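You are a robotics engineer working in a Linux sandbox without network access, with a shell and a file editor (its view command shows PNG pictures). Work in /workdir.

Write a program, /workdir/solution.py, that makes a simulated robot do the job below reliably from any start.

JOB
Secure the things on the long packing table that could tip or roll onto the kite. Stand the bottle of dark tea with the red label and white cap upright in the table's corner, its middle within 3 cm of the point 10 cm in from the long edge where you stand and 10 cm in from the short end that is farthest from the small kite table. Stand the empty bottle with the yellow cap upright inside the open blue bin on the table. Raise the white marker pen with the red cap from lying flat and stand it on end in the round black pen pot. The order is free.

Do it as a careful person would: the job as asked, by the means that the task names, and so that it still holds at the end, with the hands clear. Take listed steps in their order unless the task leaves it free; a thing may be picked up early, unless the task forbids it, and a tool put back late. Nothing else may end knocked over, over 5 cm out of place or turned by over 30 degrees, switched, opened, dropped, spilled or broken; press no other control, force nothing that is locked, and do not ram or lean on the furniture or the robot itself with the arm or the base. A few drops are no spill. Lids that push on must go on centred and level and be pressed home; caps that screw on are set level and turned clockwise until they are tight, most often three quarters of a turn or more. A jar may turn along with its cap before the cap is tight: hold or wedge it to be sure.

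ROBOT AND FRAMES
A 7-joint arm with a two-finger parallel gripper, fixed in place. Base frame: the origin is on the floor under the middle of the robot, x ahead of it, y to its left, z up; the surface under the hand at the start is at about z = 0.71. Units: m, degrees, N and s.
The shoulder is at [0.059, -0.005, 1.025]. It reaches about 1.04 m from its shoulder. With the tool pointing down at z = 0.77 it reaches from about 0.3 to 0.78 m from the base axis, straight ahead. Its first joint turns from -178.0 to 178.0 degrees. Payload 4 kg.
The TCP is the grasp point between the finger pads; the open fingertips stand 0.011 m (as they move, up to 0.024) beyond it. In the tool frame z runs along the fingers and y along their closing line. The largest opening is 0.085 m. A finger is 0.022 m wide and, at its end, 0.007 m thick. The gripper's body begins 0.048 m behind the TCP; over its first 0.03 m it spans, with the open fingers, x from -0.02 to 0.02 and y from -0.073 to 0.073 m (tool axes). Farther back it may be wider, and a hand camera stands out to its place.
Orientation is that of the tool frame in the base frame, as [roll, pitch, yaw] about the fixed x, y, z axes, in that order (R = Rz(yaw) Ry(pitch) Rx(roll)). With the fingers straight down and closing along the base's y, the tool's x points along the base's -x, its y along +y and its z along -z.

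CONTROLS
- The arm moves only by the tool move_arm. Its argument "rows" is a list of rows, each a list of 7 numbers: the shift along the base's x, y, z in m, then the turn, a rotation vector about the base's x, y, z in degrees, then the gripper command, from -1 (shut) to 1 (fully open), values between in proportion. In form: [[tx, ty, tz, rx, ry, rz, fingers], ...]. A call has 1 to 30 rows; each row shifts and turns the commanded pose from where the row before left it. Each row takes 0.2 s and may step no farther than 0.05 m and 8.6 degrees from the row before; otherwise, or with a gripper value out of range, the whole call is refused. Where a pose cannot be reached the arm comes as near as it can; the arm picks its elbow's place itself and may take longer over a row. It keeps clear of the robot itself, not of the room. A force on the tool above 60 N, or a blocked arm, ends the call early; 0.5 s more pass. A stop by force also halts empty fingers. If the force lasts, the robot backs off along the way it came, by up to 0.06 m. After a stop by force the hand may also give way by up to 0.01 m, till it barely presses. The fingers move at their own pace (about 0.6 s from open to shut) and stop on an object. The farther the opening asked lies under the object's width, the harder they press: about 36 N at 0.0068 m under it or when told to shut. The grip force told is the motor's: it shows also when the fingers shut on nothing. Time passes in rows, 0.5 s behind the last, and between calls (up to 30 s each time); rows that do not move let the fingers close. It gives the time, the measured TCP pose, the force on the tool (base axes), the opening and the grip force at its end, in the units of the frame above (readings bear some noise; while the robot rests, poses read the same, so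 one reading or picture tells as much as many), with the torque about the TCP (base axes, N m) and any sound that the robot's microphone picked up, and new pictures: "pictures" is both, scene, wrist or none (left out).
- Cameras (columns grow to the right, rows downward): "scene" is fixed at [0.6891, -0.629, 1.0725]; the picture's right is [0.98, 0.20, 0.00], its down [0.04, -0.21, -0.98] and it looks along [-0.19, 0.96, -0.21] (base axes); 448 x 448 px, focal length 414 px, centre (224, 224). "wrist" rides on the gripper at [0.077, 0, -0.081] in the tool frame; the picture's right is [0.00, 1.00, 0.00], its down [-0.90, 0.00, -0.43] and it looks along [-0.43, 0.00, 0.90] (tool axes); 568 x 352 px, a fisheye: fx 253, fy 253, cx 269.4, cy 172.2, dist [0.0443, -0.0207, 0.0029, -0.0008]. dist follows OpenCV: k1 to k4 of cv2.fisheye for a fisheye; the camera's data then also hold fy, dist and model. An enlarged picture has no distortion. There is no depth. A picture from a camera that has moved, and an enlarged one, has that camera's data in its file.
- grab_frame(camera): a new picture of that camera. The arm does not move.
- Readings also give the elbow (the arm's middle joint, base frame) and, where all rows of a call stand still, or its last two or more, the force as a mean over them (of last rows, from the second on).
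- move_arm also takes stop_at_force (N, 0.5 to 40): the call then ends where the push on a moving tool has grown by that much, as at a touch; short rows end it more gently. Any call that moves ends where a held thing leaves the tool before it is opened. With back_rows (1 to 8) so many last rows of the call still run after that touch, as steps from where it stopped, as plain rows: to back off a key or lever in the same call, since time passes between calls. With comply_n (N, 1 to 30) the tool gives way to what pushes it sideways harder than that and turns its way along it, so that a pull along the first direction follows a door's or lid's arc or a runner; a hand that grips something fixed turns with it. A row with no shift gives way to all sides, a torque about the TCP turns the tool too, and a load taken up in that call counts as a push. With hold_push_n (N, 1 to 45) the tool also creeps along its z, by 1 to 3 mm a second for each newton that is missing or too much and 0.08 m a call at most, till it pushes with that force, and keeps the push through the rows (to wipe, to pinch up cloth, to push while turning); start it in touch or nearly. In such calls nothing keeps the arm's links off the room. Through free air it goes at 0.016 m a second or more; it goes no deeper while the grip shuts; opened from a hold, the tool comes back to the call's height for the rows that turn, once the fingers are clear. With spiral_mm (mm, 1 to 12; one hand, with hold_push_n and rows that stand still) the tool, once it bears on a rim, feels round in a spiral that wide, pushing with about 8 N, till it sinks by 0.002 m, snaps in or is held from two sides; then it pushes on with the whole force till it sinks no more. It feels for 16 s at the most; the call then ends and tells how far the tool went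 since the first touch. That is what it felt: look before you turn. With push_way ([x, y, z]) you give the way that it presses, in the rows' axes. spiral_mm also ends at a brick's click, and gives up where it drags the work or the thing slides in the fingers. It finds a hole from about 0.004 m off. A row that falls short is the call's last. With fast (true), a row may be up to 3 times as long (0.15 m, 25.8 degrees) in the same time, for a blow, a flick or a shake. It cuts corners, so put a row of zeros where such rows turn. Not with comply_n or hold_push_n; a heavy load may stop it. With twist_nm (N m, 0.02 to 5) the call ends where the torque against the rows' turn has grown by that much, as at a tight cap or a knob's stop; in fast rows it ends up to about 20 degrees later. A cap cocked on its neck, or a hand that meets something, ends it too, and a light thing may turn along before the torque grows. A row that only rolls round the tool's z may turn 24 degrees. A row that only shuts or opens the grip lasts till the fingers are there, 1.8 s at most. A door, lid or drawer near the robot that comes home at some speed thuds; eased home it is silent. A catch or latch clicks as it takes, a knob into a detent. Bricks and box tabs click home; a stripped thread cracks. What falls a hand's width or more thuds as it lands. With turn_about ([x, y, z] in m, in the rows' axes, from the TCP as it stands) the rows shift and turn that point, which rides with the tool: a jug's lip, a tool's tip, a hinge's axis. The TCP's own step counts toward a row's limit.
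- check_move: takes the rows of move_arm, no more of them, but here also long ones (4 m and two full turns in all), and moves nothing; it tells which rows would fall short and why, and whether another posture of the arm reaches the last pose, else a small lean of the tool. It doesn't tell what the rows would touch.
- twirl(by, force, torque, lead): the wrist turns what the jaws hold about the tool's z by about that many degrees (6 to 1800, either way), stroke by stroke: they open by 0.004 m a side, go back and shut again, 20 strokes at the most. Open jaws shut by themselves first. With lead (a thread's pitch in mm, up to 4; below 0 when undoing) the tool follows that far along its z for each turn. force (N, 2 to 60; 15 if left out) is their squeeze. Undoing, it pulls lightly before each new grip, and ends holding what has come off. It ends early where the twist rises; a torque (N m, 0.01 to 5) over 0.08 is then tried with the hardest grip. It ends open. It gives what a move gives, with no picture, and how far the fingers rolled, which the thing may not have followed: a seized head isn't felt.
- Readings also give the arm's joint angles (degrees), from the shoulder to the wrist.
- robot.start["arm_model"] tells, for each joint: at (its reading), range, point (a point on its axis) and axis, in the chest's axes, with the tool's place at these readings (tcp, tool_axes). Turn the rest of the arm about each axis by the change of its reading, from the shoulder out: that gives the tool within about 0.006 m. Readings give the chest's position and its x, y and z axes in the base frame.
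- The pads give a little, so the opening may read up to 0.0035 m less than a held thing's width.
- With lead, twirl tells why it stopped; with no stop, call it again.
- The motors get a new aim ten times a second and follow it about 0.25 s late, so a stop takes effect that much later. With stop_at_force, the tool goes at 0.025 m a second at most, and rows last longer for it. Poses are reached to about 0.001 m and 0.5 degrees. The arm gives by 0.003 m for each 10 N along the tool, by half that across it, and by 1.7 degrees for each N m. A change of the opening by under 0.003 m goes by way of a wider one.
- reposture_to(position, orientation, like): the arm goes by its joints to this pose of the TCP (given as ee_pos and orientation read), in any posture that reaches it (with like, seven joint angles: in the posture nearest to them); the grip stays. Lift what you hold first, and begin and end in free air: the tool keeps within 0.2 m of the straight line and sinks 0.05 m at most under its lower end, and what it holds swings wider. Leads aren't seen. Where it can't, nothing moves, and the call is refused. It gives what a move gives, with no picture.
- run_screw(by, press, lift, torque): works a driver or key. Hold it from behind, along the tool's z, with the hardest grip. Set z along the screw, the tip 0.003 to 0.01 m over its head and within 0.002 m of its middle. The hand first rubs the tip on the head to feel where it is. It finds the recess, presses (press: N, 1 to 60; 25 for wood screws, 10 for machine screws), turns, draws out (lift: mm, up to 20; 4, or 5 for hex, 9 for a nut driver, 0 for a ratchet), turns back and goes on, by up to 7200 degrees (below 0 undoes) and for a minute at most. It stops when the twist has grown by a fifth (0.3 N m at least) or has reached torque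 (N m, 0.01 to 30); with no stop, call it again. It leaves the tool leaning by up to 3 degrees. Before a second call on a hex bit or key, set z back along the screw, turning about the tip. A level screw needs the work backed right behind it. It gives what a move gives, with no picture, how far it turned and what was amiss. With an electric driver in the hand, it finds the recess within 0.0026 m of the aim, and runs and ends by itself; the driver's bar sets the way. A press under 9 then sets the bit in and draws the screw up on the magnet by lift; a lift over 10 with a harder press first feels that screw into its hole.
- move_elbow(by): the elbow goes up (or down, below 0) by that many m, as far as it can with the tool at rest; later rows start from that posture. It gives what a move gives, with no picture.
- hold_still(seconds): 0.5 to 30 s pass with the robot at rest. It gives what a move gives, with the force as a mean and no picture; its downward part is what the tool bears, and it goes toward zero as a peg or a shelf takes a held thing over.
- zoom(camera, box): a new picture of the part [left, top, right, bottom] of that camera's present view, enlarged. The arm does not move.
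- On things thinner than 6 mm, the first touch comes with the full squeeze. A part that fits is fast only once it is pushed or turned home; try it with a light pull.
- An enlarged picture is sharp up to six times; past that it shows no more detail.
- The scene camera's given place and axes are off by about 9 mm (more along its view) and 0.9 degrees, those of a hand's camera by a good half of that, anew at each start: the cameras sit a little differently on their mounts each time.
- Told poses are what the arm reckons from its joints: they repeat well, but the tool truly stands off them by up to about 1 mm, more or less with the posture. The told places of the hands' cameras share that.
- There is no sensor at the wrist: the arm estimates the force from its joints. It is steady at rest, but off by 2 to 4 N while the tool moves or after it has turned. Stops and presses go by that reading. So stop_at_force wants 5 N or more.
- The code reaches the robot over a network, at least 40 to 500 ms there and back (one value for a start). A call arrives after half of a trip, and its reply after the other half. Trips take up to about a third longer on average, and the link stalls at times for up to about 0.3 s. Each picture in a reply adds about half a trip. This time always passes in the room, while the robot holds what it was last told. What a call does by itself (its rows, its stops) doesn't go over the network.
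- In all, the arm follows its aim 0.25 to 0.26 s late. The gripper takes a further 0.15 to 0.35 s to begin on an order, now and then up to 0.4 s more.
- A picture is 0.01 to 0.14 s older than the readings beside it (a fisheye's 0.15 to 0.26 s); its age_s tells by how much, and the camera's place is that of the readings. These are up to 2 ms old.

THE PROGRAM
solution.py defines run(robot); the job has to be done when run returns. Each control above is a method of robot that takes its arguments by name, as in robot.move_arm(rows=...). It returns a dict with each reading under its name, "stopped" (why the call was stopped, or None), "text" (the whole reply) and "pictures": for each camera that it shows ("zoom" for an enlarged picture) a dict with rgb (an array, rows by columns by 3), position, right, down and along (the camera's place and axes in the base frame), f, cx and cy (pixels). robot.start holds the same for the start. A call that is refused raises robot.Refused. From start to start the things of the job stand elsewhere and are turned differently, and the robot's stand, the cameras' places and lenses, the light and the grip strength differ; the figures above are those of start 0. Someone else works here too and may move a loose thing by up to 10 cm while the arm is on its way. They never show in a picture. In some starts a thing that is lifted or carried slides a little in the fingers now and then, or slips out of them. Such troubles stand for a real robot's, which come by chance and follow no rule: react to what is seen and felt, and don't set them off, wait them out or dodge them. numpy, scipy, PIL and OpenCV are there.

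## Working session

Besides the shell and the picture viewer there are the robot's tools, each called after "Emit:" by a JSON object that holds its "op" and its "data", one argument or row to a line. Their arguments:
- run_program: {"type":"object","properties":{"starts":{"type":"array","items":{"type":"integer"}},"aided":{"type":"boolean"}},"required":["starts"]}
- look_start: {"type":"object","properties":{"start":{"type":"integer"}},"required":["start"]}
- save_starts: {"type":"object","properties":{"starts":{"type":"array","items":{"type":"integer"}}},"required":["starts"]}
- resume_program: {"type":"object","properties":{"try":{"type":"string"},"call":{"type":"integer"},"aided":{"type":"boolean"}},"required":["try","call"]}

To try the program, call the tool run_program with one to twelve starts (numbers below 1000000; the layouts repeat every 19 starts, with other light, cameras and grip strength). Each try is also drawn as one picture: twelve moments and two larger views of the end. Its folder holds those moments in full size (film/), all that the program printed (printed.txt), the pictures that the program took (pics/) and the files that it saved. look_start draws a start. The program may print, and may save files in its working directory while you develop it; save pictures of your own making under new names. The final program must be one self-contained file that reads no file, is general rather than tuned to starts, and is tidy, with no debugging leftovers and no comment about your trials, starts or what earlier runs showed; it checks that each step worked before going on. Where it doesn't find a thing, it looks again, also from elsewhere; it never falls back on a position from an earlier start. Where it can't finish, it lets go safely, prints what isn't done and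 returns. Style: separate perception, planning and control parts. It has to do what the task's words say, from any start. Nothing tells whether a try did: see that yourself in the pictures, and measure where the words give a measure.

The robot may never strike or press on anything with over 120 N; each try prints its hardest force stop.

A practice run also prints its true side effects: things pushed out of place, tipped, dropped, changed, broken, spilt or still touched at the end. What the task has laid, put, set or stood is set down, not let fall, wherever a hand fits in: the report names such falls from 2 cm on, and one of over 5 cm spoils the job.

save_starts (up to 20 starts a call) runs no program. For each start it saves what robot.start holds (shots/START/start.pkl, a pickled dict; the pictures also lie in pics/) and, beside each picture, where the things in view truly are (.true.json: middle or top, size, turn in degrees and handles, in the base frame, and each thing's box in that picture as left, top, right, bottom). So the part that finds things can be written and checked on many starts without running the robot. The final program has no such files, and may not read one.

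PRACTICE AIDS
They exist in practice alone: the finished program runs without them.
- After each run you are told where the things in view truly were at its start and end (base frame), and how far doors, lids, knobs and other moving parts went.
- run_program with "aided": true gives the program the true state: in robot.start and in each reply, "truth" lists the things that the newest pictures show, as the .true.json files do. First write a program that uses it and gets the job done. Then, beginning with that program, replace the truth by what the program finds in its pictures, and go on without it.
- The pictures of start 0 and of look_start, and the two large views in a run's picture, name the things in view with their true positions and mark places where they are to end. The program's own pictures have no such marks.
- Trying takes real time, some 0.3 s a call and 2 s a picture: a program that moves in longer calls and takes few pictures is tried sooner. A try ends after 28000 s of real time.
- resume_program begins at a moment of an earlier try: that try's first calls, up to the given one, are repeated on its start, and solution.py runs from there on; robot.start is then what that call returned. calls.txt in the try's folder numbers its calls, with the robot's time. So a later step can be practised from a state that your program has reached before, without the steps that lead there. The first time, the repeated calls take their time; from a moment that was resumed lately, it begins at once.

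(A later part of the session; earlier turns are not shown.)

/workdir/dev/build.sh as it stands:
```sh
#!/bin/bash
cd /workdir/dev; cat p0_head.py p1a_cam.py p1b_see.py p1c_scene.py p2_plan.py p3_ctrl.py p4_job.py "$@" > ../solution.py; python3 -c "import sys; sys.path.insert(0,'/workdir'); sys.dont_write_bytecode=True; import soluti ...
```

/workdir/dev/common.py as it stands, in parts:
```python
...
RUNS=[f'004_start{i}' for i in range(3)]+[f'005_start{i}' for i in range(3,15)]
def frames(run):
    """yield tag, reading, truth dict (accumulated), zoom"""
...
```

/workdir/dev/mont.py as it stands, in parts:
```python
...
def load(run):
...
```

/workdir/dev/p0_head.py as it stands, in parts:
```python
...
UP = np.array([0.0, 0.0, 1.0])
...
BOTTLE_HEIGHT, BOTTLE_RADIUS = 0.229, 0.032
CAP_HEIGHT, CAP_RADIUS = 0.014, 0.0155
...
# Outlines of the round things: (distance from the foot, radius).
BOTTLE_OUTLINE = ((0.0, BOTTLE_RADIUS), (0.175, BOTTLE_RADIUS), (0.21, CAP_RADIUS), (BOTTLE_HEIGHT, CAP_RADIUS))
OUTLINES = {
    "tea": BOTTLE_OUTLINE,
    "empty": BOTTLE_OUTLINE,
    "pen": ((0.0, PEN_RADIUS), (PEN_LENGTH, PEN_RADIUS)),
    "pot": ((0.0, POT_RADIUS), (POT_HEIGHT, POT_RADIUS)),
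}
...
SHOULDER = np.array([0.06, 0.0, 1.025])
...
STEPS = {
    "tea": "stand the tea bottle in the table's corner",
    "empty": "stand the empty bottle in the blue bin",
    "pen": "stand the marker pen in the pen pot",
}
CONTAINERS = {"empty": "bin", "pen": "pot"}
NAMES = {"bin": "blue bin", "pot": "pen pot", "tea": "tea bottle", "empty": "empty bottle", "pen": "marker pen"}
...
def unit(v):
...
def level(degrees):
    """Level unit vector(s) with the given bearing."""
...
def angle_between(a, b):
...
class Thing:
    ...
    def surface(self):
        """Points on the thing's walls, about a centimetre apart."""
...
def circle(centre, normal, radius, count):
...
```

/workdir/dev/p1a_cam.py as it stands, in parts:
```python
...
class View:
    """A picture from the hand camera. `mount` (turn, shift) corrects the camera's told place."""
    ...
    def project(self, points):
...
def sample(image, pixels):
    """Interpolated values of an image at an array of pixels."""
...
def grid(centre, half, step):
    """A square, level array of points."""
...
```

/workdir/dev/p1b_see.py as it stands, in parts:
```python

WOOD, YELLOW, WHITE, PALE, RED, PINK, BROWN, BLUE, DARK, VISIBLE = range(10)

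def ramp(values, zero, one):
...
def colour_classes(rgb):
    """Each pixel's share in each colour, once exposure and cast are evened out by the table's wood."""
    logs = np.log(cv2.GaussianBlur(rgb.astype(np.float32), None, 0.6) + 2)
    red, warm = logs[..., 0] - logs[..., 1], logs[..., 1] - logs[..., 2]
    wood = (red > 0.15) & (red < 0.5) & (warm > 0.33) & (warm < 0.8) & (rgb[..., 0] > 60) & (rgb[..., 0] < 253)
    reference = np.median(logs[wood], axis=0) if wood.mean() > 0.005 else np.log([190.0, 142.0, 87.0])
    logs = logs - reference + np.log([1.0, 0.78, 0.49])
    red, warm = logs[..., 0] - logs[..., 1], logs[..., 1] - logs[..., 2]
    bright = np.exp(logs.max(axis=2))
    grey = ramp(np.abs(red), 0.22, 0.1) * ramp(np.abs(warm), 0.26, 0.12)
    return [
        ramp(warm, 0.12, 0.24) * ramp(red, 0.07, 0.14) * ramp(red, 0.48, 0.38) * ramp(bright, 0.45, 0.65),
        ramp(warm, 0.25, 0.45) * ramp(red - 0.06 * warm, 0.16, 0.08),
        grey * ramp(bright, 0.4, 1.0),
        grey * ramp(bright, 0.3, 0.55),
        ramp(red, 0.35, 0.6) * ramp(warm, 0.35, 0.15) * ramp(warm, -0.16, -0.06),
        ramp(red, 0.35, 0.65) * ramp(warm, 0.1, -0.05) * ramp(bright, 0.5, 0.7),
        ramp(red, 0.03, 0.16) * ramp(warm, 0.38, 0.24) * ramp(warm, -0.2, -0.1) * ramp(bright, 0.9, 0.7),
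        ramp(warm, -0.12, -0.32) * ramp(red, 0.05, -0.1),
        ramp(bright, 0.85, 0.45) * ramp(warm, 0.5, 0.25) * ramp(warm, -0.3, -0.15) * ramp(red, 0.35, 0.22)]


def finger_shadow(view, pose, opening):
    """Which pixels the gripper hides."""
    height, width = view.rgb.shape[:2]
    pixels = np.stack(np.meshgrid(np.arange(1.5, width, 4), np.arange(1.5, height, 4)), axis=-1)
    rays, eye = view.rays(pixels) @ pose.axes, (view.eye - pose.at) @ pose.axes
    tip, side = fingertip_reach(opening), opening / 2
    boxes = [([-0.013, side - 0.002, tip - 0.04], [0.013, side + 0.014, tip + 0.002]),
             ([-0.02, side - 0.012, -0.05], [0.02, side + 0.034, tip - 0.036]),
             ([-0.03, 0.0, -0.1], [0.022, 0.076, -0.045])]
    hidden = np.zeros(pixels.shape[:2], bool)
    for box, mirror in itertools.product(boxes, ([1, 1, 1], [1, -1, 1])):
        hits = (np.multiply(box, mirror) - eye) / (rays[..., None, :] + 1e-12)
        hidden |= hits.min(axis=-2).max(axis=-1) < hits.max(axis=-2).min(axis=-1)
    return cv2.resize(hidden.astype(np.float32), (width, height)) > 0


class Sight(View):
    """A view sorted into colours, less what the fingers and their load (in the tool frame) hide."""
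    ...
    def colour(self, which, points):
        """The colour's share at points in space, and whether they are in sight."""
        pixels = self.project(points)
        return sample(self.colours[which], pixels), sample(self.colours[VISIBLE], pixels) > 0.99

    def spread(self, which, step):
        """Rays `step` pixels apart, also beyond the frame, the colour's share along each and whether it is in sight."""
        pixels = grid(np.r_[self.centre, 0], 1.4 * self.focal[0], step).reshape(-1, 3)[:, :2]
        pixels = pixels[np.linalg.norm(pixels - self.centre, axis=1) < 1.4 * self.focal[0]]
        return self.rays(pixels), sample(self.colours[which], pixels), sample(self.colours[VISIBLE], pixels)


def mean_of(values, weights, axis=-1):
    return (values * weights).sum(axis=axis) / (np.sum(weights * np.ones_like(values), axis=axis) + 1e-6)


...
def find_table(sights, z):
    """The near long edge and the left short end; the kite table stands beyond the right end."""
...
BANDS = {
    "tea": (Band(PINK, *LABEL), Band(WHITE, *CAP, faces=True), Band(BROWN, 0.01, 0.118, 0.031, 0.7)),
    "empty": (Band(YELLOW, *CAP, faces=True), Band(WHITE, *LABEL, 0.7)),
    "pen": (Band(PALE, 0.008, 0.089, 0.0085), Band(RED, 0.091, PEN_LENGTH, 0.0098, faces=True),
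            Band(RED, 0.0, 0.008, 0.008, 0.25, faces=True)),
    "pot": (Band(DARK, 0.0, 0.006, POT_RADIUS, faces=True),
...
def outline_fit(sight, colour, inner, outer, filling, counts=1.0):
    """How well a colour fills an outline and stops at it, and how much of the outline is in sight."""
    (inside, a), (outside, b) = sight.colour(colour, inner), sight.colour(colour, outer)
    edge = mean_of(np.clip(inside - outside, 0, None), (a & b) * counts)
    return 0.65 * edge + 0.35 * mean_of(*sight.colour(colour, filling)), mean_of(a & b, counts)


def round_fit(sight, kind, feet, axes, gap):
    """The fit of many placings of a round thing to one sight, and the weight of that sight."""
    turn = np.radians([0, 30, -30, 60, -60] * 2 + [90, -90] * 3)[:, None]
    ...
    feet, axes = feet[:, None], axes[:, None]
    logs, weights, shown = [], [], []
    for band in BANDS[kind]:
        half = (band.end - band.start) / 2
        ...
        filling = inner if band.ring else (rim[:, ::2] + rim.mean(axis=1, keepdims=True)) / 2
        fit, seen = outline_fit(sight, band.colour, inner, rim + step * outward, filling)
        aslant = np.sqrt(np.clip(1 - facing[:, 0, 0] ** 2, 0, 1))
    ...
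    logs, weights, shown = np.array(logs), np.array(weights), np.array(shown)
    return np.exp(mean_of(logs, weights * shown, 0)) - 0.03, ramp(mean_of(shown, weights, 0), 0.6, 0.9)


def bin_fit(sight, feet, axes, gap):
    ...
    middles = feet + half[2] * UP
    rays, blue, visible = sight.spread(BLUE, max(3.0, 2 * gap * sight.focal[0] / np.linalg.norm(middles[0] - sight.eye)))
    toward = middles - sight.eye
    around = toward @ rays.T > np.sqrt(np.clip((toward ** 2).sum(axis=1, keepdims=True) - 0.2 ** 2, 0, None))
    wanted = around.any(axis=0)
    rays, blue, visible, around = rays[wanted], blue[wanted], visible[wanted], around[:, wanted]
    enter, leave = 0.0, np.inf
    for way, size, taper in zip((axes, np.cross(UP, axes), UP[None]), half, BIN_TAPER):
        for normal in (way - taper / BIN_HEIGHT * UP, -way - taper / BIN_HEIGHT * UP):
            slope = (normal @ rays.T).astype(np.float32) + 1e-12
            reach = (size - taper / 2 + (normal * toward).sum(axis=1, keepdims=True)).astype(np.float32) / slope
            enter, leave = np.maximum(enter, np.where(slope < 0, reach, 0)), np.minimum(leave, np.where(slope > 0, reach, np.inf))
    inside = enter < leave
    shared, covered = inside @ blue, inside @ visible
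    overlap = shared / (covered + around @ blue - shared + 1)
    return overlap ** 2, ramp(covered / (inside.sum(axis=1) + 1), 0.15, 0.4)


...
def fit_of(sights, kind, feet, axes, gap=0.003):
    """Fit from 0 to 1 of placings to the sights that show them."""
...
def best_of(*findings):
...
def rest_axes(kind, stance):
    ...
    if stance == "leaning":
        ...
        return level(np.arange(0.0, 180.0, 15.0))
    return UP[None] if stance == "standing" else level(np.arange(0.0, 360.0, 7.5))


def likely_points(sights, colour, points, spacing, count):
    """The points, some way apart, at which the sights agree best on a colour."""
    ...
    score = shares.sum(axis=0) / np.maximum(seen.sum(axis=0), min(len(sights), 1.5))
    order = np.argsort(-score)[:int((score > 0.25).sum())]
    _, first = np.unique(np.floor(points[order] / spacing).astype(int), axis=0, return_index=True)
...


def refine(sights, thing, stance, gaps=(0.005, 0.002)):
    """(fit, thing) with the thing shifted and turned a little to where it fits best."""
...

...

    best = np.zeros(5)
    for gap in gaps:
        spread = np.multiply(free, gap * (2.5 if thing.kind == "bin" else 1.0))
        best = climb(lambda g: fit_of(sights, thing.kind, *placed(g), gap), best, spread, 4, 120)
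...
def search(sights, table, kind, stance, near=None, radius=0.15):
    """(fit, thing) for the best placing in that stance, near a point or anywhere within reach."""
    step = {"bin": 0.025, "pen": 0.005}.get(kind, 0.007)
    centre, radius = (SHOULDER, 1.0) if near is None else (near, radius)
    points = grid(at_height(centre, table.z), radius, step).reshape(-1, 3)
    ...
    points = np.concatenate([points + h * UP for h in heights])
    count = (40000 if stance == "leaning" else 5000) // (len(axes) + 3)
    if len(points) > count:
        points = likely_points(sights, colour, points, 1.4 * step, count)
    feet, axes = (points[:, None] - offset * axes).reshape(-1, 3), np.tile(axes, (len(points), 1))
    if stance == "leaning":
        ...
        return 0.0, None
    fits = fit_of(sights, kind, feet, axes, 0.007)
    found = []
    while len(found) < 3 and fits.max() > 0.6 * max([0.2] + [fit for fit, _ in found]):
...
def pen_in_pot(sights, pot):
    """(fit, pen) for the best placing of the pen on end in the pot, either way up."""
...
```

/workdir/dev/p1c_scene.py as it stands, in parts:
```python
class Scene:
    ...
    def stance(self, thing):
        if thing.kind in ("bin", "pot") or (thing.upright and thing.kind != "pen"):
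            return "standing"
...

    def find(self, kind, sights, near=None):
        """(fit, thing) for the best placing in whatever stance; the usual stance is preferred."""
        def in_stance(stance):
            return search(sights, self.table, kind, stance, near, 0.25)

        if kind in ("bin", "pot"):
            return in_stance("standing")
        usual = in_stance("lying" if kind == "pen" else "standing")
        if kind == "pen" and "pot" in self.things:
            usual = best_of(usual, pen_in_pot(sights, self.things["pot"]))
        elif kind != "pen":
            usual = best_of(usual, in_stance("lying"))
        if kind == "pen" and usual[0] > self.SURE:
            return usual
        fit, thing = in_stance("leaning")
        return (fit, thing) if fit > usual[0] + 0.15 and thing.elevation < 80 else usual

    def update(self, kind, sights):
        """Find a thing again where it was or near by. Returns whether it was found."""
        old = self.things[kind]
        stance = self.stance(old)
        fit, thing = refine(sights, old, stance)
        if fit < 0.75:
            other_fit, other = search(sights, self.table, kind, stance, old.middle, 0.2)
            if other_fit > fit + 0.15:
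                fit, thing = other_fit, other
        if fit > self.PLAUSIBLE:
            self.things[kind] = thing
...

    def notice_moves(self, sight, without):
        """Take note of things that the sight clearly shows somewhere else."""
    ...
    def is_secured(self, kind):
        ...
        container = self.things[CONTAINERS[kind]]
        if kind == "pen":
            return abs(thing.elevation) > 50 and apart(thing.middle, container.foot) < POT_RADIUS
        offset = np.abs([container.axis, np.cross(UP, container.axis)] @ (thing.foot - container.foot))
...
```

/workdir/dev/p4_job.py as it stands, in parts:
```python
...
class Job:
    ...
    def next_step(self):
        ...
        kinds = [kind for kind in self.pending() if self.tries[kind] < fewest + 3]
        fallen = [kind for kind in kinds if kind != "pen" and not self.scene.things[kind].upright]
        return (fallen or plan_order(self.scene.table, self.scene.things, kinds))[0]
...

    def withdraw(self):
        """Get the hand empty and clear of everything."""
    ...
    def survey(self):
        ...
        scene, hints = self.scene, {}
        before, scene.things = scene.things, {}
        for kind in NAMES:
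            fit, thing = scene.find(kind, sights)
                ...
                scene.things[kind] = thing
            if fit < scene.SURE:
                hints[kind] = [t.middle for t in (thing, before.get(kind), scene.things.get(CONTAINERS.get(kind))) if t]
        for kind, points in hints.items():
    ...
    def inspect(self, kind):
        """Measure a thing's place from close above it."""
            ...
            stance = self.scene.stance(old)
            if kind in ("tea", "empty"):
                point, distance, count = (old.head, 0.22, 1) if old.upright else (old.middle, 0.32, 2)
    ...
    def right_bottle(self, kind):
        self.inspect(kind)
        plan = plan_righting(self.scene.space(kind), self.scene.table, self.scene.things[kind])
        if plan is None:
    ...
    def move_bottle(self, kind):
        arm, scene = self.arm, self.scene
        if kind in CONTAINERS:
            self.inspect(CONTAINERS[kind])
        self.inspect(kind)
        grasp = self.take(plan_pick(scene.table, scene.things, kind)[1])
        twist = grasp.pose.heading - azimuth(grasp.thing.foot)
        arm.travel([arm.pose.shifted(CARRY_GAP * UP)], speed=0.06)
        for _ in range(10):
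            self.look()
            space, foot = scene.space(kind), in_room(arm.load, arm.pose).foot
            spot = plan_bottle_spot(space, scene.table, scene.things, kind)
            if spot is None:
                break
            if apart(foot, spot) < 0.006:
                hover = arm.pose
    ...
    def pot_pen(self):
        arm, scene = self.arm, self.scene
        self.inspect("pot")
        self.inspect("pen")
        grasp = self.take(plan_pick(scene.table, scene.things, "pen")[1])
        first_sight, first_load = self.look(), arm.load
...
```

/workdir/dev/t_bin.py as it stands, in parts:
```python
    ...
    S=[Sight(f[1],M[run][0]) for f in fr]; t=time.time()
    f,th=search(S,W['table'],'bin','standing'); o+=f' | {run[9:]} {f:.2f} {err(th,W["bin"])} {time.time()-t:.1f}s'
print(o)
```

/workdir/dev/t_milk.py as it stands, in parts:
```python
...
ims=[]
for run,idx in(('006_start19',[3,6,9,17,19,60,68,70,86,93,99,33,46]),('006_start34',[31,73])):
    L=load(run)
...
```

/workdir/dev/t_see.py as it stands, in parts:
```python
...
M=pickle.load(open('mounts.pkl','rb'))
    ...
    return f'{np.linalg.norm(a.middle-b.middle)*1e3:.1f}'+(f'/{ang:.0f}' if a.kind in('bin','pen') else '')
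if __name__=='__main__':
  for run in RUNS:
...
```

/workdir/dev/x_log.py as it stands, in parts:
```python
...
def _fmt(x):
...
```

View /workdir/dev/v.png

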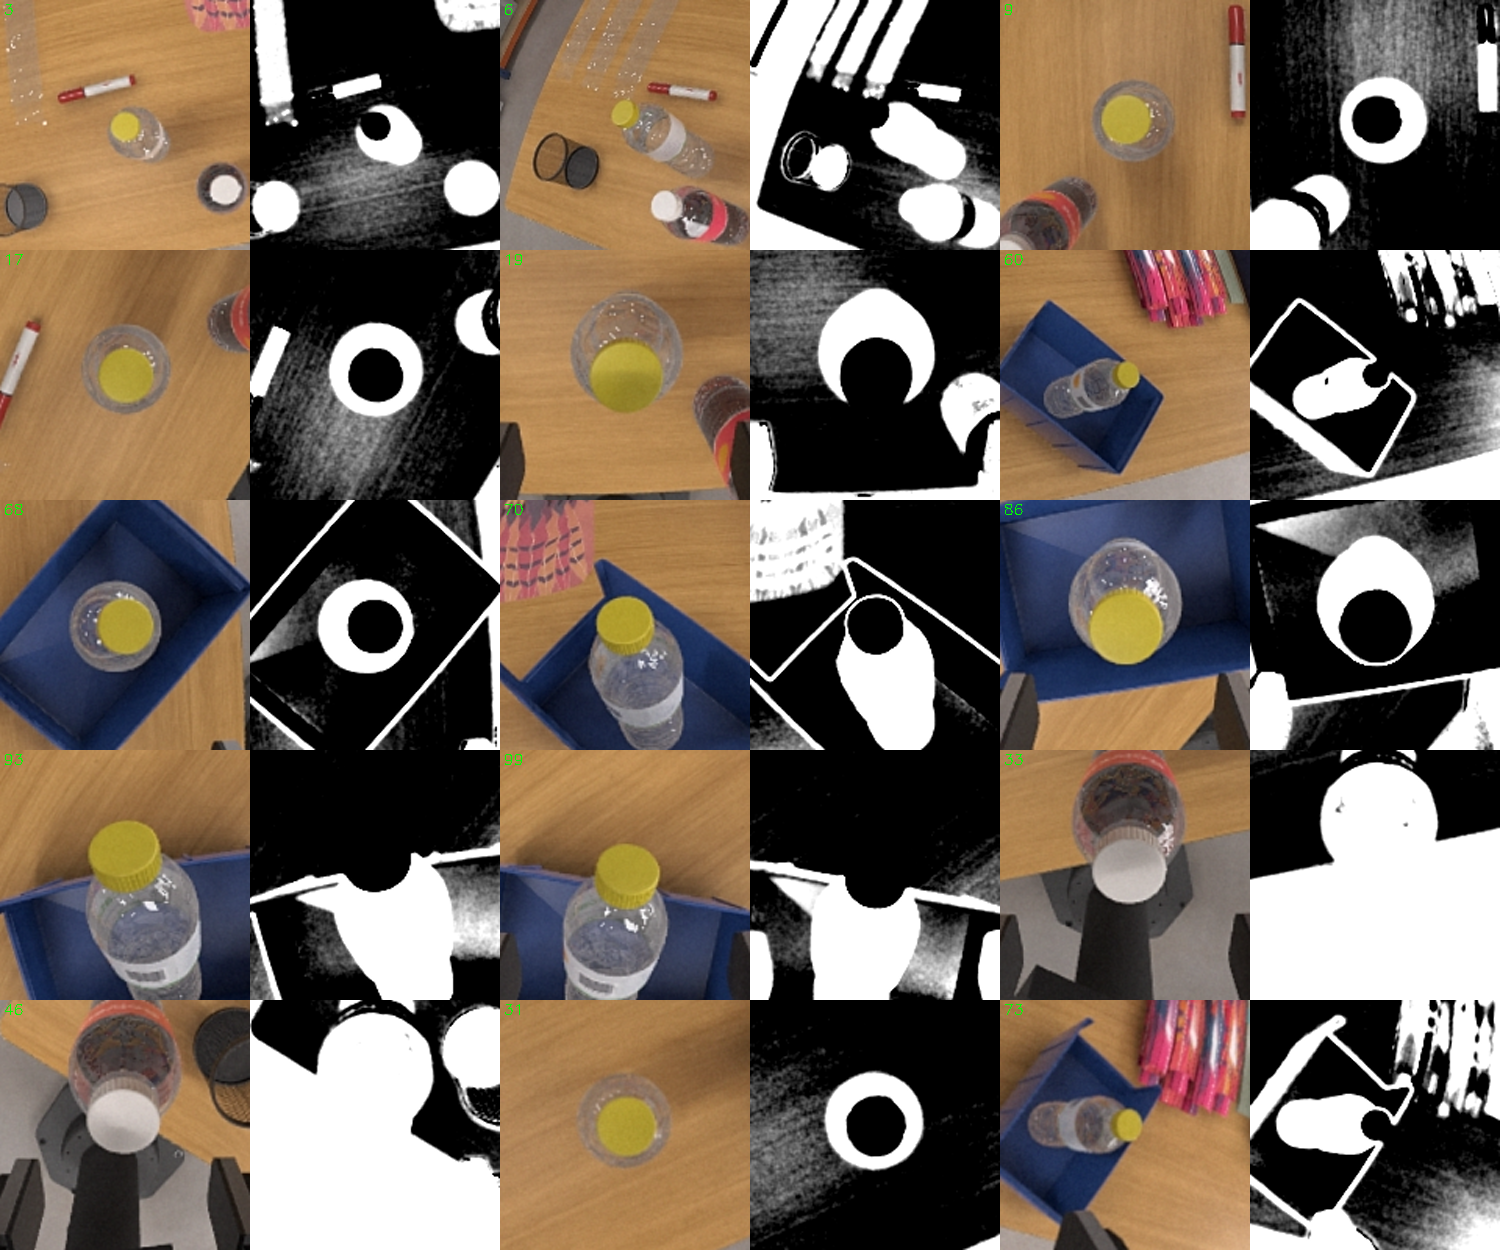

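```bash
cd /workdir/dev && python3 - <<'E'
s=open('p1b_see.py').read()
s=s.replace("BLUE, DARK, VISIBLE = range(10)","BLUE, DARK, OTHER, VISIBLE = range(11)")
a=s.index("    return [\n        ramp(warm, 0.12"); b=s.index("def finger_shadow")
s=s[:a]+'''    shares = {
        WOOD: ramp(warm, 0.12, 0.24) * ramp(red, 0.07, 0.14) * ramp(red, 0.48, 0.38) * ramp(bright, 0.45, 0.65),
        YELLOW: ramp(warm, 0.25, 0.45) * ramp(red - 0.06 * warm, 0.16, 0.08),
        WHITE: grey * ramp(bright, 0.4, 1.0),
        PALE: grey * ramp(bright, 0.3, 0.55),
        RED: ramp(red, 0.35, 0.6) * ramp(warm, 0.35, 0.15) * ramp(warm, -0.16, -0.06),
        PINK: ramp(red, 0.35, 0.65) * ramp(warm, 0.1, -0.05) * ramp(bright, 0.5, 0.7),
        BROWN: ramp(red, 0.03, 0.16) * ramp(warm, 0.38, 0.24) * ramp(warm, -0.2, -0.1) * ramp(bright, 0.9, 0.7),
        BLUE: ramp(warm, -0.12, -0.32) * ramp(red, 0.05, -0.1),
        DARK: ramp(bright, 0.85, 0.45) * ramp(warm, 0.5, 0.25) * ramp(warm, -0.3, -0.15) * ramp(red, 0.35, 0.22)}
    # Clear plastic dulls the wood or the blue behind it, so this class takes in a bottle as a whole.
    dulled = ramp(red + warm, 0.64, 0.47) * ramp(red + warm, -0.7, -0.42)
    shares[OTHER] = np.max([dulled, shares[YELLOW], ramp(red, 0.42, 0.6)], axis=0)
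    return [shares[which] for which in range(VISIBLE)]


'''+s[b:]
open('p1b_see.py','w').write(s)
E
cat > t_prof.py <<'E'
from t_see import *
ss=np.r_[0,.003,.006,.012,.02,.04,.06,.08,.1,.12,.14,.16,.17,.175,.18,.185,.19,.195,.2,.205,.21,.215,.22,.226]; rs=np.arange(0,.045,.0005)
for k in('tea','empty'):
  acc=0;n=0
  for run in RUNS:
    for tag,r,W,z in frames(run):
        if k not in W or tag[:2] in('g_','l_','c_','d_','x_') and k in tag: continue
        s=View(r['pictures']['wrist'],M[run][0]); b=W[k]
        if angle_between(s.eye-b.head,UP)<60 or np.linalg.norm(s.eye-b.head)>.45: continue
        s=Sight(r,M[run][0]); side=unit(np.cross(s.eye-b.foot,UP))
        for sg in(1,-1):
            c,v=s.colour(OTHER,b.foot+ss[:,None,None]*UP+sg*rs[:,None]*side)
            ok=(v.all(1)&(c[:,-8:].mean(1)<.15)&(c[:,:10].mean(1)>.8))[:,None]; acc=acc+c*ok; n=n+ok
  print(k,[(int(a*1e3),round(float(b),1)) for a,b in zip(ss,(acc/n).sum(1)*.5)],n.min())
E
python3 t_prof.py
```

```text
tea [(0, 31.2), (3, 30.7), (6, 30.5), (12, 31.2), (20, 31.1), (40, 27.4), (60, 26.7), (80, 25.1), (100, 30.1), (120, 32.8), (140, 33.5), (160, 33.2), (170, 33.2), (175, 33.0), (180, 30.8), (185, 30.8), (190, 29.4), (195, 30.7), (200, 25.5), (205, 25.7), (210, 22.3), (215, 23.0), (220, 25.9), (226, 22.2)] 1
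empty [(0, 34.2), (3, 34.8), (6, 34.9), (12, 34.9), (20, 34.8), (40, 34.3), (60, 32.6), (80, 31.0), (100, 32.4), (120, 31.6), (140, 33.9), (160, 34.2), (170, 34.1), (175, 32.9), (180, 32.6), (185, nan), (190, nan), (195, nan), (200, nan), (205, nan), (210, nan), (215, nan), (220, nan), (226, nan)] 0/workdir/dev/t_prof.py:14: RuntimeWarning: invalid value encountered in divide
  print(k,[(int(a*1e3),round(float(b),1)) for a,b in zip(ss,(acc/n).sum(1)*.5)],n.min())
```

```bash
cd /workdir/dev && python3 - <<'E'
s=open('p0_head.py').read()
s=s.replace("BOTTLE_OUTLINE = ((0.0, BOTTLE_RADIUS), (0.175, BOTTLE_RADIUS), (0.21, CAP_RADIUS), (BOTTLE_HEIGHT, CAP_RADIUS))",
"BOTTLE_OUTLINE = ((0.0, BOTTLE_RADIUS), (0.172, BOTTLE_RADIUS), (0.19, 0.028), (0.21, CAP_RADIUS), (BOTTLE_HEIGHT, CAP_RADIUS))")
open('p0_head.py','w').write(s)
s=open('p1b_see.py').read()
s=s.replace('''        pixels = self.project(points)
        return sample(self.colours[which], pixels), sample(self.colours[VISIBLE], pixels) > 0.99
''','''        return self.pixel_colour(which, self.project(points))

    def pixel_colour(self, which, pixels):
        return sample(self.colours[which], pixels), sample(self.colours[VISIBLE], pixels) > 0.99
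''')
s=s.replace("return self.rays(pixels), sample(self.colours[which], pixels), sample(self.colours[VISIBLE], pixels)","return pixels")
a=s.index("    def spread("); b=s.index("def mean_of")
s=s[:a].rstrip()+"\n\n\n"+s[b:]
s=s.replace('''    """How well a colour fills an outline and stops at it, and how much of the outline is in sight."""
    (inside, a), (outside, b) = sight.colour(colour, inner), sight.colour(colour, outer)
    edge = mean_of(np.clip(inside - outside, 0, None), (a & b) * counts)
    return 0.65 * edge + 0.35 * mean_of(*sight.colour(colour, filling)), mean_of(a & b, counts)
''','''    """How well a colour fills an outline of pixels and stops at it, and how much of the outline is in sight."""
    (inside, a), (outside, b) = sight.pixel_colour(colour, inner), sight.pixel_colour(colour, outer)
    edge = mean_of(np.clip(inside - outside, 0, None), (a & b) * counts)
    return 0.65 * edge + 0.35 * mean_of(*sight.pixel_colour(colour, filling)), mean_of(a & b, counts)


def silhouette_fit(sight, feet, axes, gap):
    """The outline fit of many placings of a bottle as a whole."""
    side = unit(np.cross(axes, sight.eye - feet) + 1e-9)
    turn = level(np.arange(0.0, 360.0, 22.5))
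    ring = turn[:, :1] * side + turn[:, 1:2] * np.cross(side, axes)
    pixels = sight.project(np.concatenate([feet + s * axes + r * ring for s, r in BOTTLE_OUTLINE], axis=1))
    corners = np.take_along_axis(pixels, np.argmax(pixels @ turn[:, :2].T, axis=1)[..., None], axis=1)
    sides = np.roll(corners, -1, axis=1) - corners
    rim, sides = np.concatenate([corners + share * sides for share in (0.15, 0.5, 0.85)], axis=1), np.tile(sides, (1, 3, 1))
    step = np.maximum(1.5, 1.5 * gap * sight.focal[0] / np.linalg.norm(feet + 0.15 * axes - sight.eye, axis=-1, keepdims=True))
    outward = step * unit(sides[..., ::-1] * [1, -1] + 1e-9)
    return outline_fit(sight, OTHER, rim - outward, rim + outward, rim - 2 * outward, np.linalg.norm(sides, axis=-1))
''')
a=s.index("    logs, weights, shown = [], [], []"); b=s.index("    for band in BANDS[kind]:")
s=s[:a]+'''    parts = [(*silhouette_fit(sight, feet, axes, gap), np.full(len(feet), 1.5))] if kind in BOTTLES else []
'''+s[b:]
a=s.index("        fit, seen = outline_fit(sight, band.colour"); b=s.index("    return np.exp(mean_of(logs")
s=s[:a]+'''        fit, seen = outline_fit(sight, band.colour, *map(sight.project, (inner, rim + step * outward, filling)))
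        aslant = np.sqrt(np.clip(1 - facing[:, 0, 0] ** 2, 0, 1))
        parts.append((fit, seen, band.weight * np.maximum(band.faces, ramp(aslant, 0.25, 0.6))))
    fits, seen, weights = np.transpose(parts, (1, 0, 2))
    logs, shown = np.log(fits + 0.03), ramp(seen, 0.2, 0.7)
'''+s[b:]
a=s.index("    rays, blue, visible = sight.spread"); b=s.index("    enter, leave = 0.0, np.inf")
s=s[:a]+'''    toward = middles - sight.eye
    step = max(3.0, 2 * gap * sight.focal[0] / np.linalg.norm(toward[0]))
    pixels = grid(np.r_[sight.centre, 0], 1.4 * sight.focal[0], step).reshape(-1, 3)[:, :2]
    rays = sight.rays(pixels)
    around = toward @ rays.T > np.sqrt(np.clip((toward ** 2).sum(axis=1, keepdims=True) - 0.2 ** 2, 0, None))
    wanted = around.any(axis=0)
    pixels, rays, around = pixels[wanted], rays[wanted], around[:, wanted]
    (blue, visible), (other, _) = sight.pixel_colour(BLUE, pixels), sight.pixel_colour(OTHER, pixels)
'''+s[b:]
s=s.replace('''    shared, covered = inside @ blue, inside @ visible
    overlap = shared / (covered + around @ blue - shared + 1)
    return overlap ** 2, ramp(covered / (inside.sum(axis=1) + 1), 0.15, 0.4)
''','''    amiss = visible * (1 - blue) * (1 - 0.7 * other)
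    overlap = inside @ blue / (inside @ amiss + around @ blue + 1)
    return overlap ** 2, ramp(mean_of(visible, inside), 0.15, 0.4)
''')
open('p1b_see.py','w').write(s)
s=open('p0_head.py').read()
s=s.replace('CONTAINERS =','BOTTLES = ("tea", "empty")\nCONTAINERS =')
open('p0_head.py','w').write(s)
s=open('common.py').read()
s+='''
def mount_of(run):
    import re
    M=pickle.load(open('/workdir/dev/mounts.pkl','rb'))
    if run in M: return M[run][0]
    return np.array(eval(re.search(r'calibrate \\((\\[.*?\\])',open(f'/workdir/runs/{run}/out.txt').read()).group(1)))
def sights_of(run,idx,load_=None):
    L=load(run); m=mount_of(run); return [Sight(L[i][3],m,load_) for i in idx]
def draw(s,things):
    im=s.rgb.copy()
    for t,c in zip(things,((0,255,0),(0,255,255),(255,0,255),(255,255,255),(0,0,0))):
        if t is None: continue
        if t.kind=='bin':
            for p in s.project(t.surface())[-70:]: cv2.circle(im,tuple(int(x) for x in p.round()),1,c)
            continue
        for d,r in OUTLINES[t.kind]: cv2.polylines(im,[s.project(circle(t.foot+d*t.axis,t.axis,r,24)).round().astype(np.int32)],True,c)
    return im
exec(open('/workdir/dev/x_log.py').read().split('def run(')[0])
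'''
open('common.py','w').write(s)
E
cat > t_ax.py <<'E'
from t_see import *
from common import _fmt
def show(S,T,k,near=None):
    o=''
    for st in('standing','lying','leaning'):
        t=time.time(); f,th=search(S,T,k,st,near,.25); o+=f' | {st[:2]} {f:.2f} {_fmt(th)[len(k):]}'.replace('0.','.')
    return o+f' {time.time()-t:.1f}s'
if __name__=='__main__':
  for run,sets in(('006_start19',[[3,6,9,12],[60,62,64,66],[68,70],[93],[95],[97,99]]),('006_start34',[[3,6,9,12],[71,73,75,77],[79,81]])):
    T=find_table(sights_of(run,sets[0]),.71)
    for idx in sets:
        S=sights_of(run,idx); print(idx[0],'empty',show(S,T,'empty',None if len(idx)==4 else np.array([.75,.1,0])))
        if len(idx)==4: print(idx[0],'tea',show(S,T,'tea'),'bin',_fmt(search(S,T,'bin','standing')))
E
python3 t_ax.py
```

```text
3 empty  | st .90 @[.474, .392, .824] | ly .22 @[.479, .346, .742]/b96e0 | le .90 @[.474, .391, .825] 1.2s
3 tea  | st .72 @[.479, .264, .824] | ly .23 @[1.026, .046, .742]/b-3e0 | le .35 @[.992, .024, .842]/b138e62 1.5s bin (0.888 bin@[0.704, 0.138, 0.772]/b89e0)
60 empty  | st .78 @[.705, .131, .824] | ly .21 @[.714, .122, .742]/b-40e0 | le .69 @[.707, .127, .841] 1.1s
60 tea  | st .64 @[.163, .571, .824] | ly .21 @[.993, .088, .742]/b44e0 | le .37 @[.97, .031, .862]/b144e63 1.6s bin (0.721 bin@[0.704, 0.137, 0.772]/b89e0)
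68 empty  | st .95 @[.704, .131, .824] | ly .25 @[.7, .118, .742]/b54e0 | le .96 @[.705, .132, .83] 0.7s
93 empty  | st .40 @[.792, .12, .824] | ly .45 @[.662, .119, .742]/b14e0 | le .51 @[.684, .132, .783]/b7e24 0.4s
95 empty  | st .57 @[.78, .128, .824] | ly .48 @[.714, .121, .742]/b-1e0 | le .59 @[.705, .13, .802]/b-2e33 0.3s
97 empty  | st .41 @[.781, .129, .824] | ly .38 @[.675, .134, .742]/b-6e0 | le .78 @[.721, .131, .81]/b-2e50 0.7s
3 empty  | st .86 @[.642, .231, .824] | ly .18 @[.738, .151, .742]/b-41e0 | le .86 @[.642, .231, .824] 1.3s
3 tea  | st .67 @[.486, .302, .824] | ly .19 @[1.016, .02, .742]/b-31e0 | le .28 @[1.007, .016, .816]/b-16e48 1.9s bin (0.856 bin@[0.837, 0.005, 0.772]/b25e0)
71 empty  | st .67 @[.839, .002, .824] | ly .25 @[.926, -.079, .742]/b-40e0 | le .68 @[.862, -.019, .83]/b137e73 1.3s
71 tea  | st .56 @[.233, .499, .824] | ly .22 @[1.034, -.011, .742]/b44e0 | le .32 @[1.02, -.003, .832]/b140e74 2.0s bin (0.727 bin@[0.837, 0.005, 0.772]/b25e0)
79 empty  | st .93 @[.837, .002, .824] | ly .24 @[.852, .076, .742]/b-87e0 | le .96 @[.837, .001, .832] 0.6s
```

```bash
cd /workdir/dev && python3 - <<'E'
s=open('p1b_see.py').read()
a=s.index("def likely_points"); b=s.index("    order = np.argsort(-score)")
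s=s[:a]+'''def agreement(sights, colour, points):
    """How far the sights agree that points have a colour."""
    shares, seen = np.transpose([s.colour(colour, points) for s in sights], (1, 0, 2))
    return shares.sum(axis=0) / np.maximum(seen.sum(axis=0), min(len(sights), 1.5))


def likely_points(sights, colour, points, spacing, count):
    """The points, some way apart, at which the sights agree best on a colour."""
    score = agreement(sights, colour, points)
'''+s[b:]
a=s.index("    count = (40000 if"); b=s.index("    feet, axes = (points[:, None] - offset")
s=s[:a]+'''    count = 300 if kind == "bin" else 1500
    if len(points) > count:
        points = likely_points(sights, colour, points, 1.4 * step, count if stance == "standing" else 3 * count)
'''+s[b:]
s=s.replace('''    fits = fit_of(sights, kind, feet, axes, 0.007)
''','''    if stance != "standing":
        colours = [agreement(sights, b.colour, feet + (b.start + share * (b.end - b.start)) * axes) + 0.2 / b.weight
                   for b in BANDS[kind] for share in (0.25, 0.75)]
        likely = np.argsort(-np.prod(colours, axis=0))[:2500]
        feet, axes = feet[likely], axes[likely]
    fits = fit_of(sights, kind, feet, axes, 0.007)
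''')
s=s.replace("    for gap in gaps:\n        spread","    for gap in np.repeat(gaps, 1 + (stance == \"leaning\")):\n        spread")
open('p1b_see.py','w').write(s)
E
python3 t_ax.py; python3 - <<'E'
import sys; sys.path.insert(0,'/workdir/dev')
from t_see import *
run='006_start19'; T=find_table(sights_of(run,[3,6,9,12]),.71); S=sights_of(run,[93,95,97,99])
f,t=search(S,T,'empty','leaning',np.array([.75,.1,0])); print(f,t,t.elevation,[fit_of([s],'empty',t.foot[None],t.axis[None]) for s in S])
montage([('',draw(s,[t,search([s],T,'empty','leaning',np.array([.75,.1,0]))[1]])[:,100:452]) for s in S],4,400,400)
E
```

```text
3 empty  | st .90 @[.474, .392, .824] | ly .22 @[.479, .346, .742]/b96e0 | le .90 @[.473, .392, .825] 1.2s
3 tea  | st .72 @[.479, .264, .824] | ly .29 @[1.038, .051, .742]/b3e0 | le .36 @[.982, .026, .859]/b138e58 2.6s bin (0.888 bin@[0.704, 0.138, 0.772]/b89e0)
60 empty  | st .78 @[.705, .131, .824] | ly .21 @[.714, .122, .742]/b-40e0 | le .80 @[.703, .131, .831] 1.3s
60 tea  | st .64 @[.163, .571, .824] | ly .27 @[.158, .573, .742]/b145e0 | le .64 @[.163, .572, .825] 2.5s bin (0.721 bin@[0.704, 0.137, 0.772]/b89e0)
68 empty  | st .95 @[.704, .131, .824] | ly .25 @[.7, .118, .742]/b54e0 | le .96 @[.704, .131, .829] 0.6s
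93 empty  | st .40 @[.792, .12, .824] | ly .45 @[.662, .119, .742]/b14e0 | le .88 @[.729, .13, .835]/b-2e54 0.3s
95 empty  | st .57 @[.78, .128, .824] | ly .48 @[.714, .121, .742]/b-1e0 | le .89 @[.724, .131, .831]/b-2e54 0.3s
97 empty  | st .41 @[.781, .129, .824] | ly .38 @[.675, .134, .742]/b-6e0 | le .87 @[.728, .131, .836]/b-2e55 0.5s
3 empty  | st .86 @[.642, .231, .824] | ly .18 @[.738, .151, .742]/b-41e0 | le .86 @[.641, .231, .824] 1.2s
3 tea  | st .67 @[.486, .302, .824] | ly .19 @[1.016, .02, .742]/b-31e0 | le .34 @[1.051, -.033, .841]/b135e57 2.5s bin (0.856 bin@[0.837, 0.005, 0.772]/b25e0)
71 empty  | st .67 @[.839, .002, .824] | ly .25 @[.926, -.079, .742]/b-40e0 | le .69 @[.859, -.017, .834]/b137e73 1.2s
71 tea  | st .56 @[.233, .499, .824] | ly .22 @[1.037, .007, .742]/b36e0 | le .57 @[.229, .5, .823] 2.6s bin (0.727 bin@[0.837, 0.005, 0.772]/b25e0)
79 empty  | st .93 @[.837, .002, .824] | ly .24 @[.852, .076, .742]/b-87e0 | le .96 @[.837, .001, .833] 0.6s
0.8776466595211119 Thing(kind='empty', foot=array([0.656, 0.133, 0.737]), axis=array([ 0.604, -0.019,  0.797])) 52.829663962446716 [array([0.871]), array([0.878]), array([0.88]), array([0.882])]
```

View /workdir/dev/v.png

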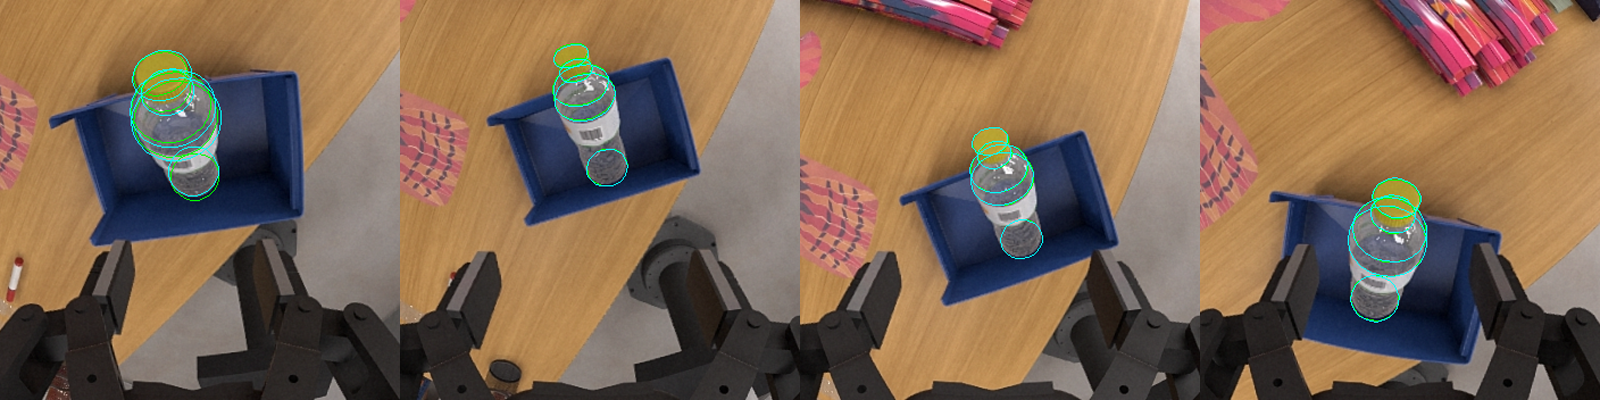

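```bash
cd /workdir/dev && python3 - <<'E'
s=open('p1b_see.py').read()
s=s.replace("(SHOULDER, 1.0) if near is None","(SHOULDER, 0.9) if near is None")
open('p1b_see.py','w').write(s)
s=open('p1c_scene.py').read()
a=s.index("    def find("); b=s.index("    def notice_moves")
s=s[:a]+'''    def find(self, kind, sights, near=None):
        """(fit, thing) for the best placing in whatever stance; the usual stance is preferred."""
        def in_stance(stance):
            return search(sights, self.table, kind, stance, near, 0.22)

        usual = in_stance("lying" if kind == "pen" else "standing")
        if kind == "pen" and "pot" in self.things:
            usual = best_of(usual, pen_in_pot(sights, self.things["pot"]))
        if kind in CONTAINERS.values() or usual[0] > (self.SURE if kind == "pen" else 0.8):
            return usual
        fit, thing = best_of(in_stance("lying"), in_stance("leaning"))
        return (fit, thing) if fit > usual[0] + 0.12 and thing.elevation < 80 else usual

    def update(self, kind, sights):
        """Find a thing again where it was or near by. Returns whether it was found."""
        old = self.things[kind]
        stance = self.stance(old)
        fit, thing = refine(sights, old, stance)
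        if fit < 0.8 or stance == "leaning":
            other_fit, other = self.find(kind, sights, old.middle)
            if other_fit > fit + (-0.12 if stance == "leaning" and other and other.upright else 0.12):
                fit, thing = other_fit, other
        if fit > self.PLAUSIBLE:
            self.things[kind] = thing
        return fit > self.PLAUSIBLE

'''+s[b:]
s=s.replace('if thing.kind in ("bin", "pot") or (thing.upright and thing.kind != "pen"):','if thing.kind in CONTAINERS.values() or (thing.kind in BOTTLES and thing.upright):')
open('p1c_scene.py','w').write(s)
s=open('p4_job.py').read()
a=s.index('        if kind == "pen":\n            self.pot_pen()'); b=s.index("    def withdraw")
s=s[:a]+'''        if kind in CONTAINERS:
            self.inspect(CONTAINERS[kind])
        self.inspect(kind)
        if self.scene.is_secured(kind):
            return
        if kind == "pen":
            self.pot_pen()
        elif self.scene.things[kind].upright:
            self.move_bottle(kind)
        else:
            self.right_bottle(kind)

'''+s[b:]
s=s.replace('''        self.inspect(kind)
        plan = plan_righting''','''        plan = plan_righting''').replace('''        if kind in CONTAINERS:
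            self.inspect(CONTAINERS[kind])
        self.inspect(kind)
        grasp =''','        grasp =').replace('''        self.inspect("pot")
        self.inspect("pen")
''','')
s=s.replace('''        before, scene.things = scene.things, {}
''','''        secured = [kind for kind in STEPS if scene.is_secured(kind)]
        before, scene.things = scene.things, {}
''').replace("            if fit < scene.SURE:\n                hints","            if fit < scene.SURE or (kind in secured and not scene.is_secured(kind)):\n                hints")
s=s.replace('if kind in ("tea", "empty"):','if kind in BOTTLES:').replace('if kind != "pen" and not self.scene','if kind in BOTTLES and not self.scene')
open('p4_job.py','w').write(s)
E
./build.sh x_log.py; python3 t_see.py | cut -c1-200
cat > chk.py <<'E'
import sys,re,glob,pickle,numpy as np
# min of each fit statistic over runs
import collections
D=collections.defaultdict(list)
for f in sorted(sum([glob.glob(f'/workdir/runs/{p}*/out.txt') for p in sys.argv[1:]],[])):
    run=f.split('/')[-2]
    for l in open(f):
        m=re.match(r'(\d+) t\d+ (\w+>\w+) ([a-z ]*)\(?(-?\d\.\d+)( (\w+)@)?',l)
        if m: D[(m[2],m[3].strip(),m[6] or '')].append((float(m[4]),run[9:]+':'+m[1]))
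for k,v in sorted(D.items()):
    v.sort(); print(*k,len(v),'min',*[f'{a}({b})' for a,b in v[:2]],'med',v[len(v)//2][0],'max',*[f'{a}({b})' for a,b in v[-2:]])
E
```

```text
ok 3.13.1
0   [-0.3  0.1] | tea 0.60 1.5 | empty 0.89 1.7 | pen 0.71 1.5/2 | pot 0.43 1.0 | bin 0.88 0.7/0 || 0.21 0.61 0.18 0.89 8.2
1   [0.6 1.1] | tea 0.80 0.7 | empty 0.82 1.5 | pen 0.68 1.7/0 | pot 0.46 1.7 | bin 0.92 3.2/1 || 0.28 0.80 0.24 0.82 5.8
2   [ 1.8 -0.5] | tea 0.56 1.4 | empty 0.72 1.1 | pen 0.72 2.0/0 | pot 0.53 0.6 | bin 0.90 3.2/1 || 0.23 0.58 0.26 0.56 8.7
3   [2.2 0.6] | tea 0.75 0.9 | empty 0.89 0.5 | pen 0.67 1.9/0 | pot 0.53 1.5 | bin 0.90 2.9/0 || 0.29 0.75 0.14 0.90 8.3
4   [-4.1 -0.4] | tea 0.62 1.5 | empty 0.83 2.6 | pen 0.73 4.1/0 | pot 0.43 3.1 | bin 0.80 2.1/0 || 0.21 0.65 0.21 0.84 8.1
5   [ 1.1 -1.4] | tea 0.75 1.2 | empty 0.83 1.5 | pen 0.67 3.7/1 | pot 0.58 0.1 | bin 0.87 2.8/2 || 0.19 0.75 0.28 0.83 8.0
6   [0.4 0.6] | tea 0.62 1.2 | empty 0.80 1.0 | pen 0.76 2.2/1 | pot 0.46 1.4 | bin 0.93 2.4/1 || 0.22 0.63 0.31 0.80 7.1
7   [-1.2  0.6] | tea 0.52 0.7 | empty 0.84 1.2 | pen 0.74 1.6/1 | pot 0.57 2.4 | bin 0.91 0.9/0 || 0.19 0.52 0.29 0.85 8.0
8   [-0.   0.5] | tea 0.74 0.3 | empty 0.89 0.2 | pen 0.64 2.0/1 | pot 0.47 0.6 | bin 0.88 7.7/1 || 0.25 0.68 0.30 0.89 7.7
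9   [0.6 0.4] | tea 0.48 1.3 | empty 0.87 0.8 | pen 0.72 2.5/0 | pot 0.52 0.1 | bin 0.91 2.7/1 || 0.23 0.49 0.15 0.87 7.5
10  [ 0.9 -0.8] | tea 0.61 1.5 | empty 0.76 0.9 | pen 0.75 2.6/0 | pot 0.56 0.8 | bin 0.92 1.0/0 || 0.20 0.61 0.30 0.77 7.2
11  [-1.2 -2. ] | tea 0.65 1.8 | empty 0.75 1.8 | pen 0.70 0.7/0 | pot 0.47 1.7 | bin 0.90 5.3/0 || 0.20 0.38 0.30 0.54 7.7
12  [-0.8 -0.2] | tea 0.65 0.5 | empty 0.85 2.0 | pen 0.73 2.0/0 | pot 0.41 1.3 | bin 0.91 1.8/0 || 0.19 0.66 0.00 0.85 6.8
13  [-1.5  1.2] | tea 0.57 2.3 | empty 0.84 1.5 | pen 0.76 3.4/1 | pot 0.44 2.0 | bin 0.80 8.4/1 || 0.23 0.58 0.22 0.84 7.8
14  [-0.7  1.6] | tea 0.72 1.8 | empty 0.93 2.4 | pen 0.67 1.5/2 | pot 0.57 1.9 | bin 0.86 6.5/1 || 0.24 0.73 0.23 0.93 7.6
```

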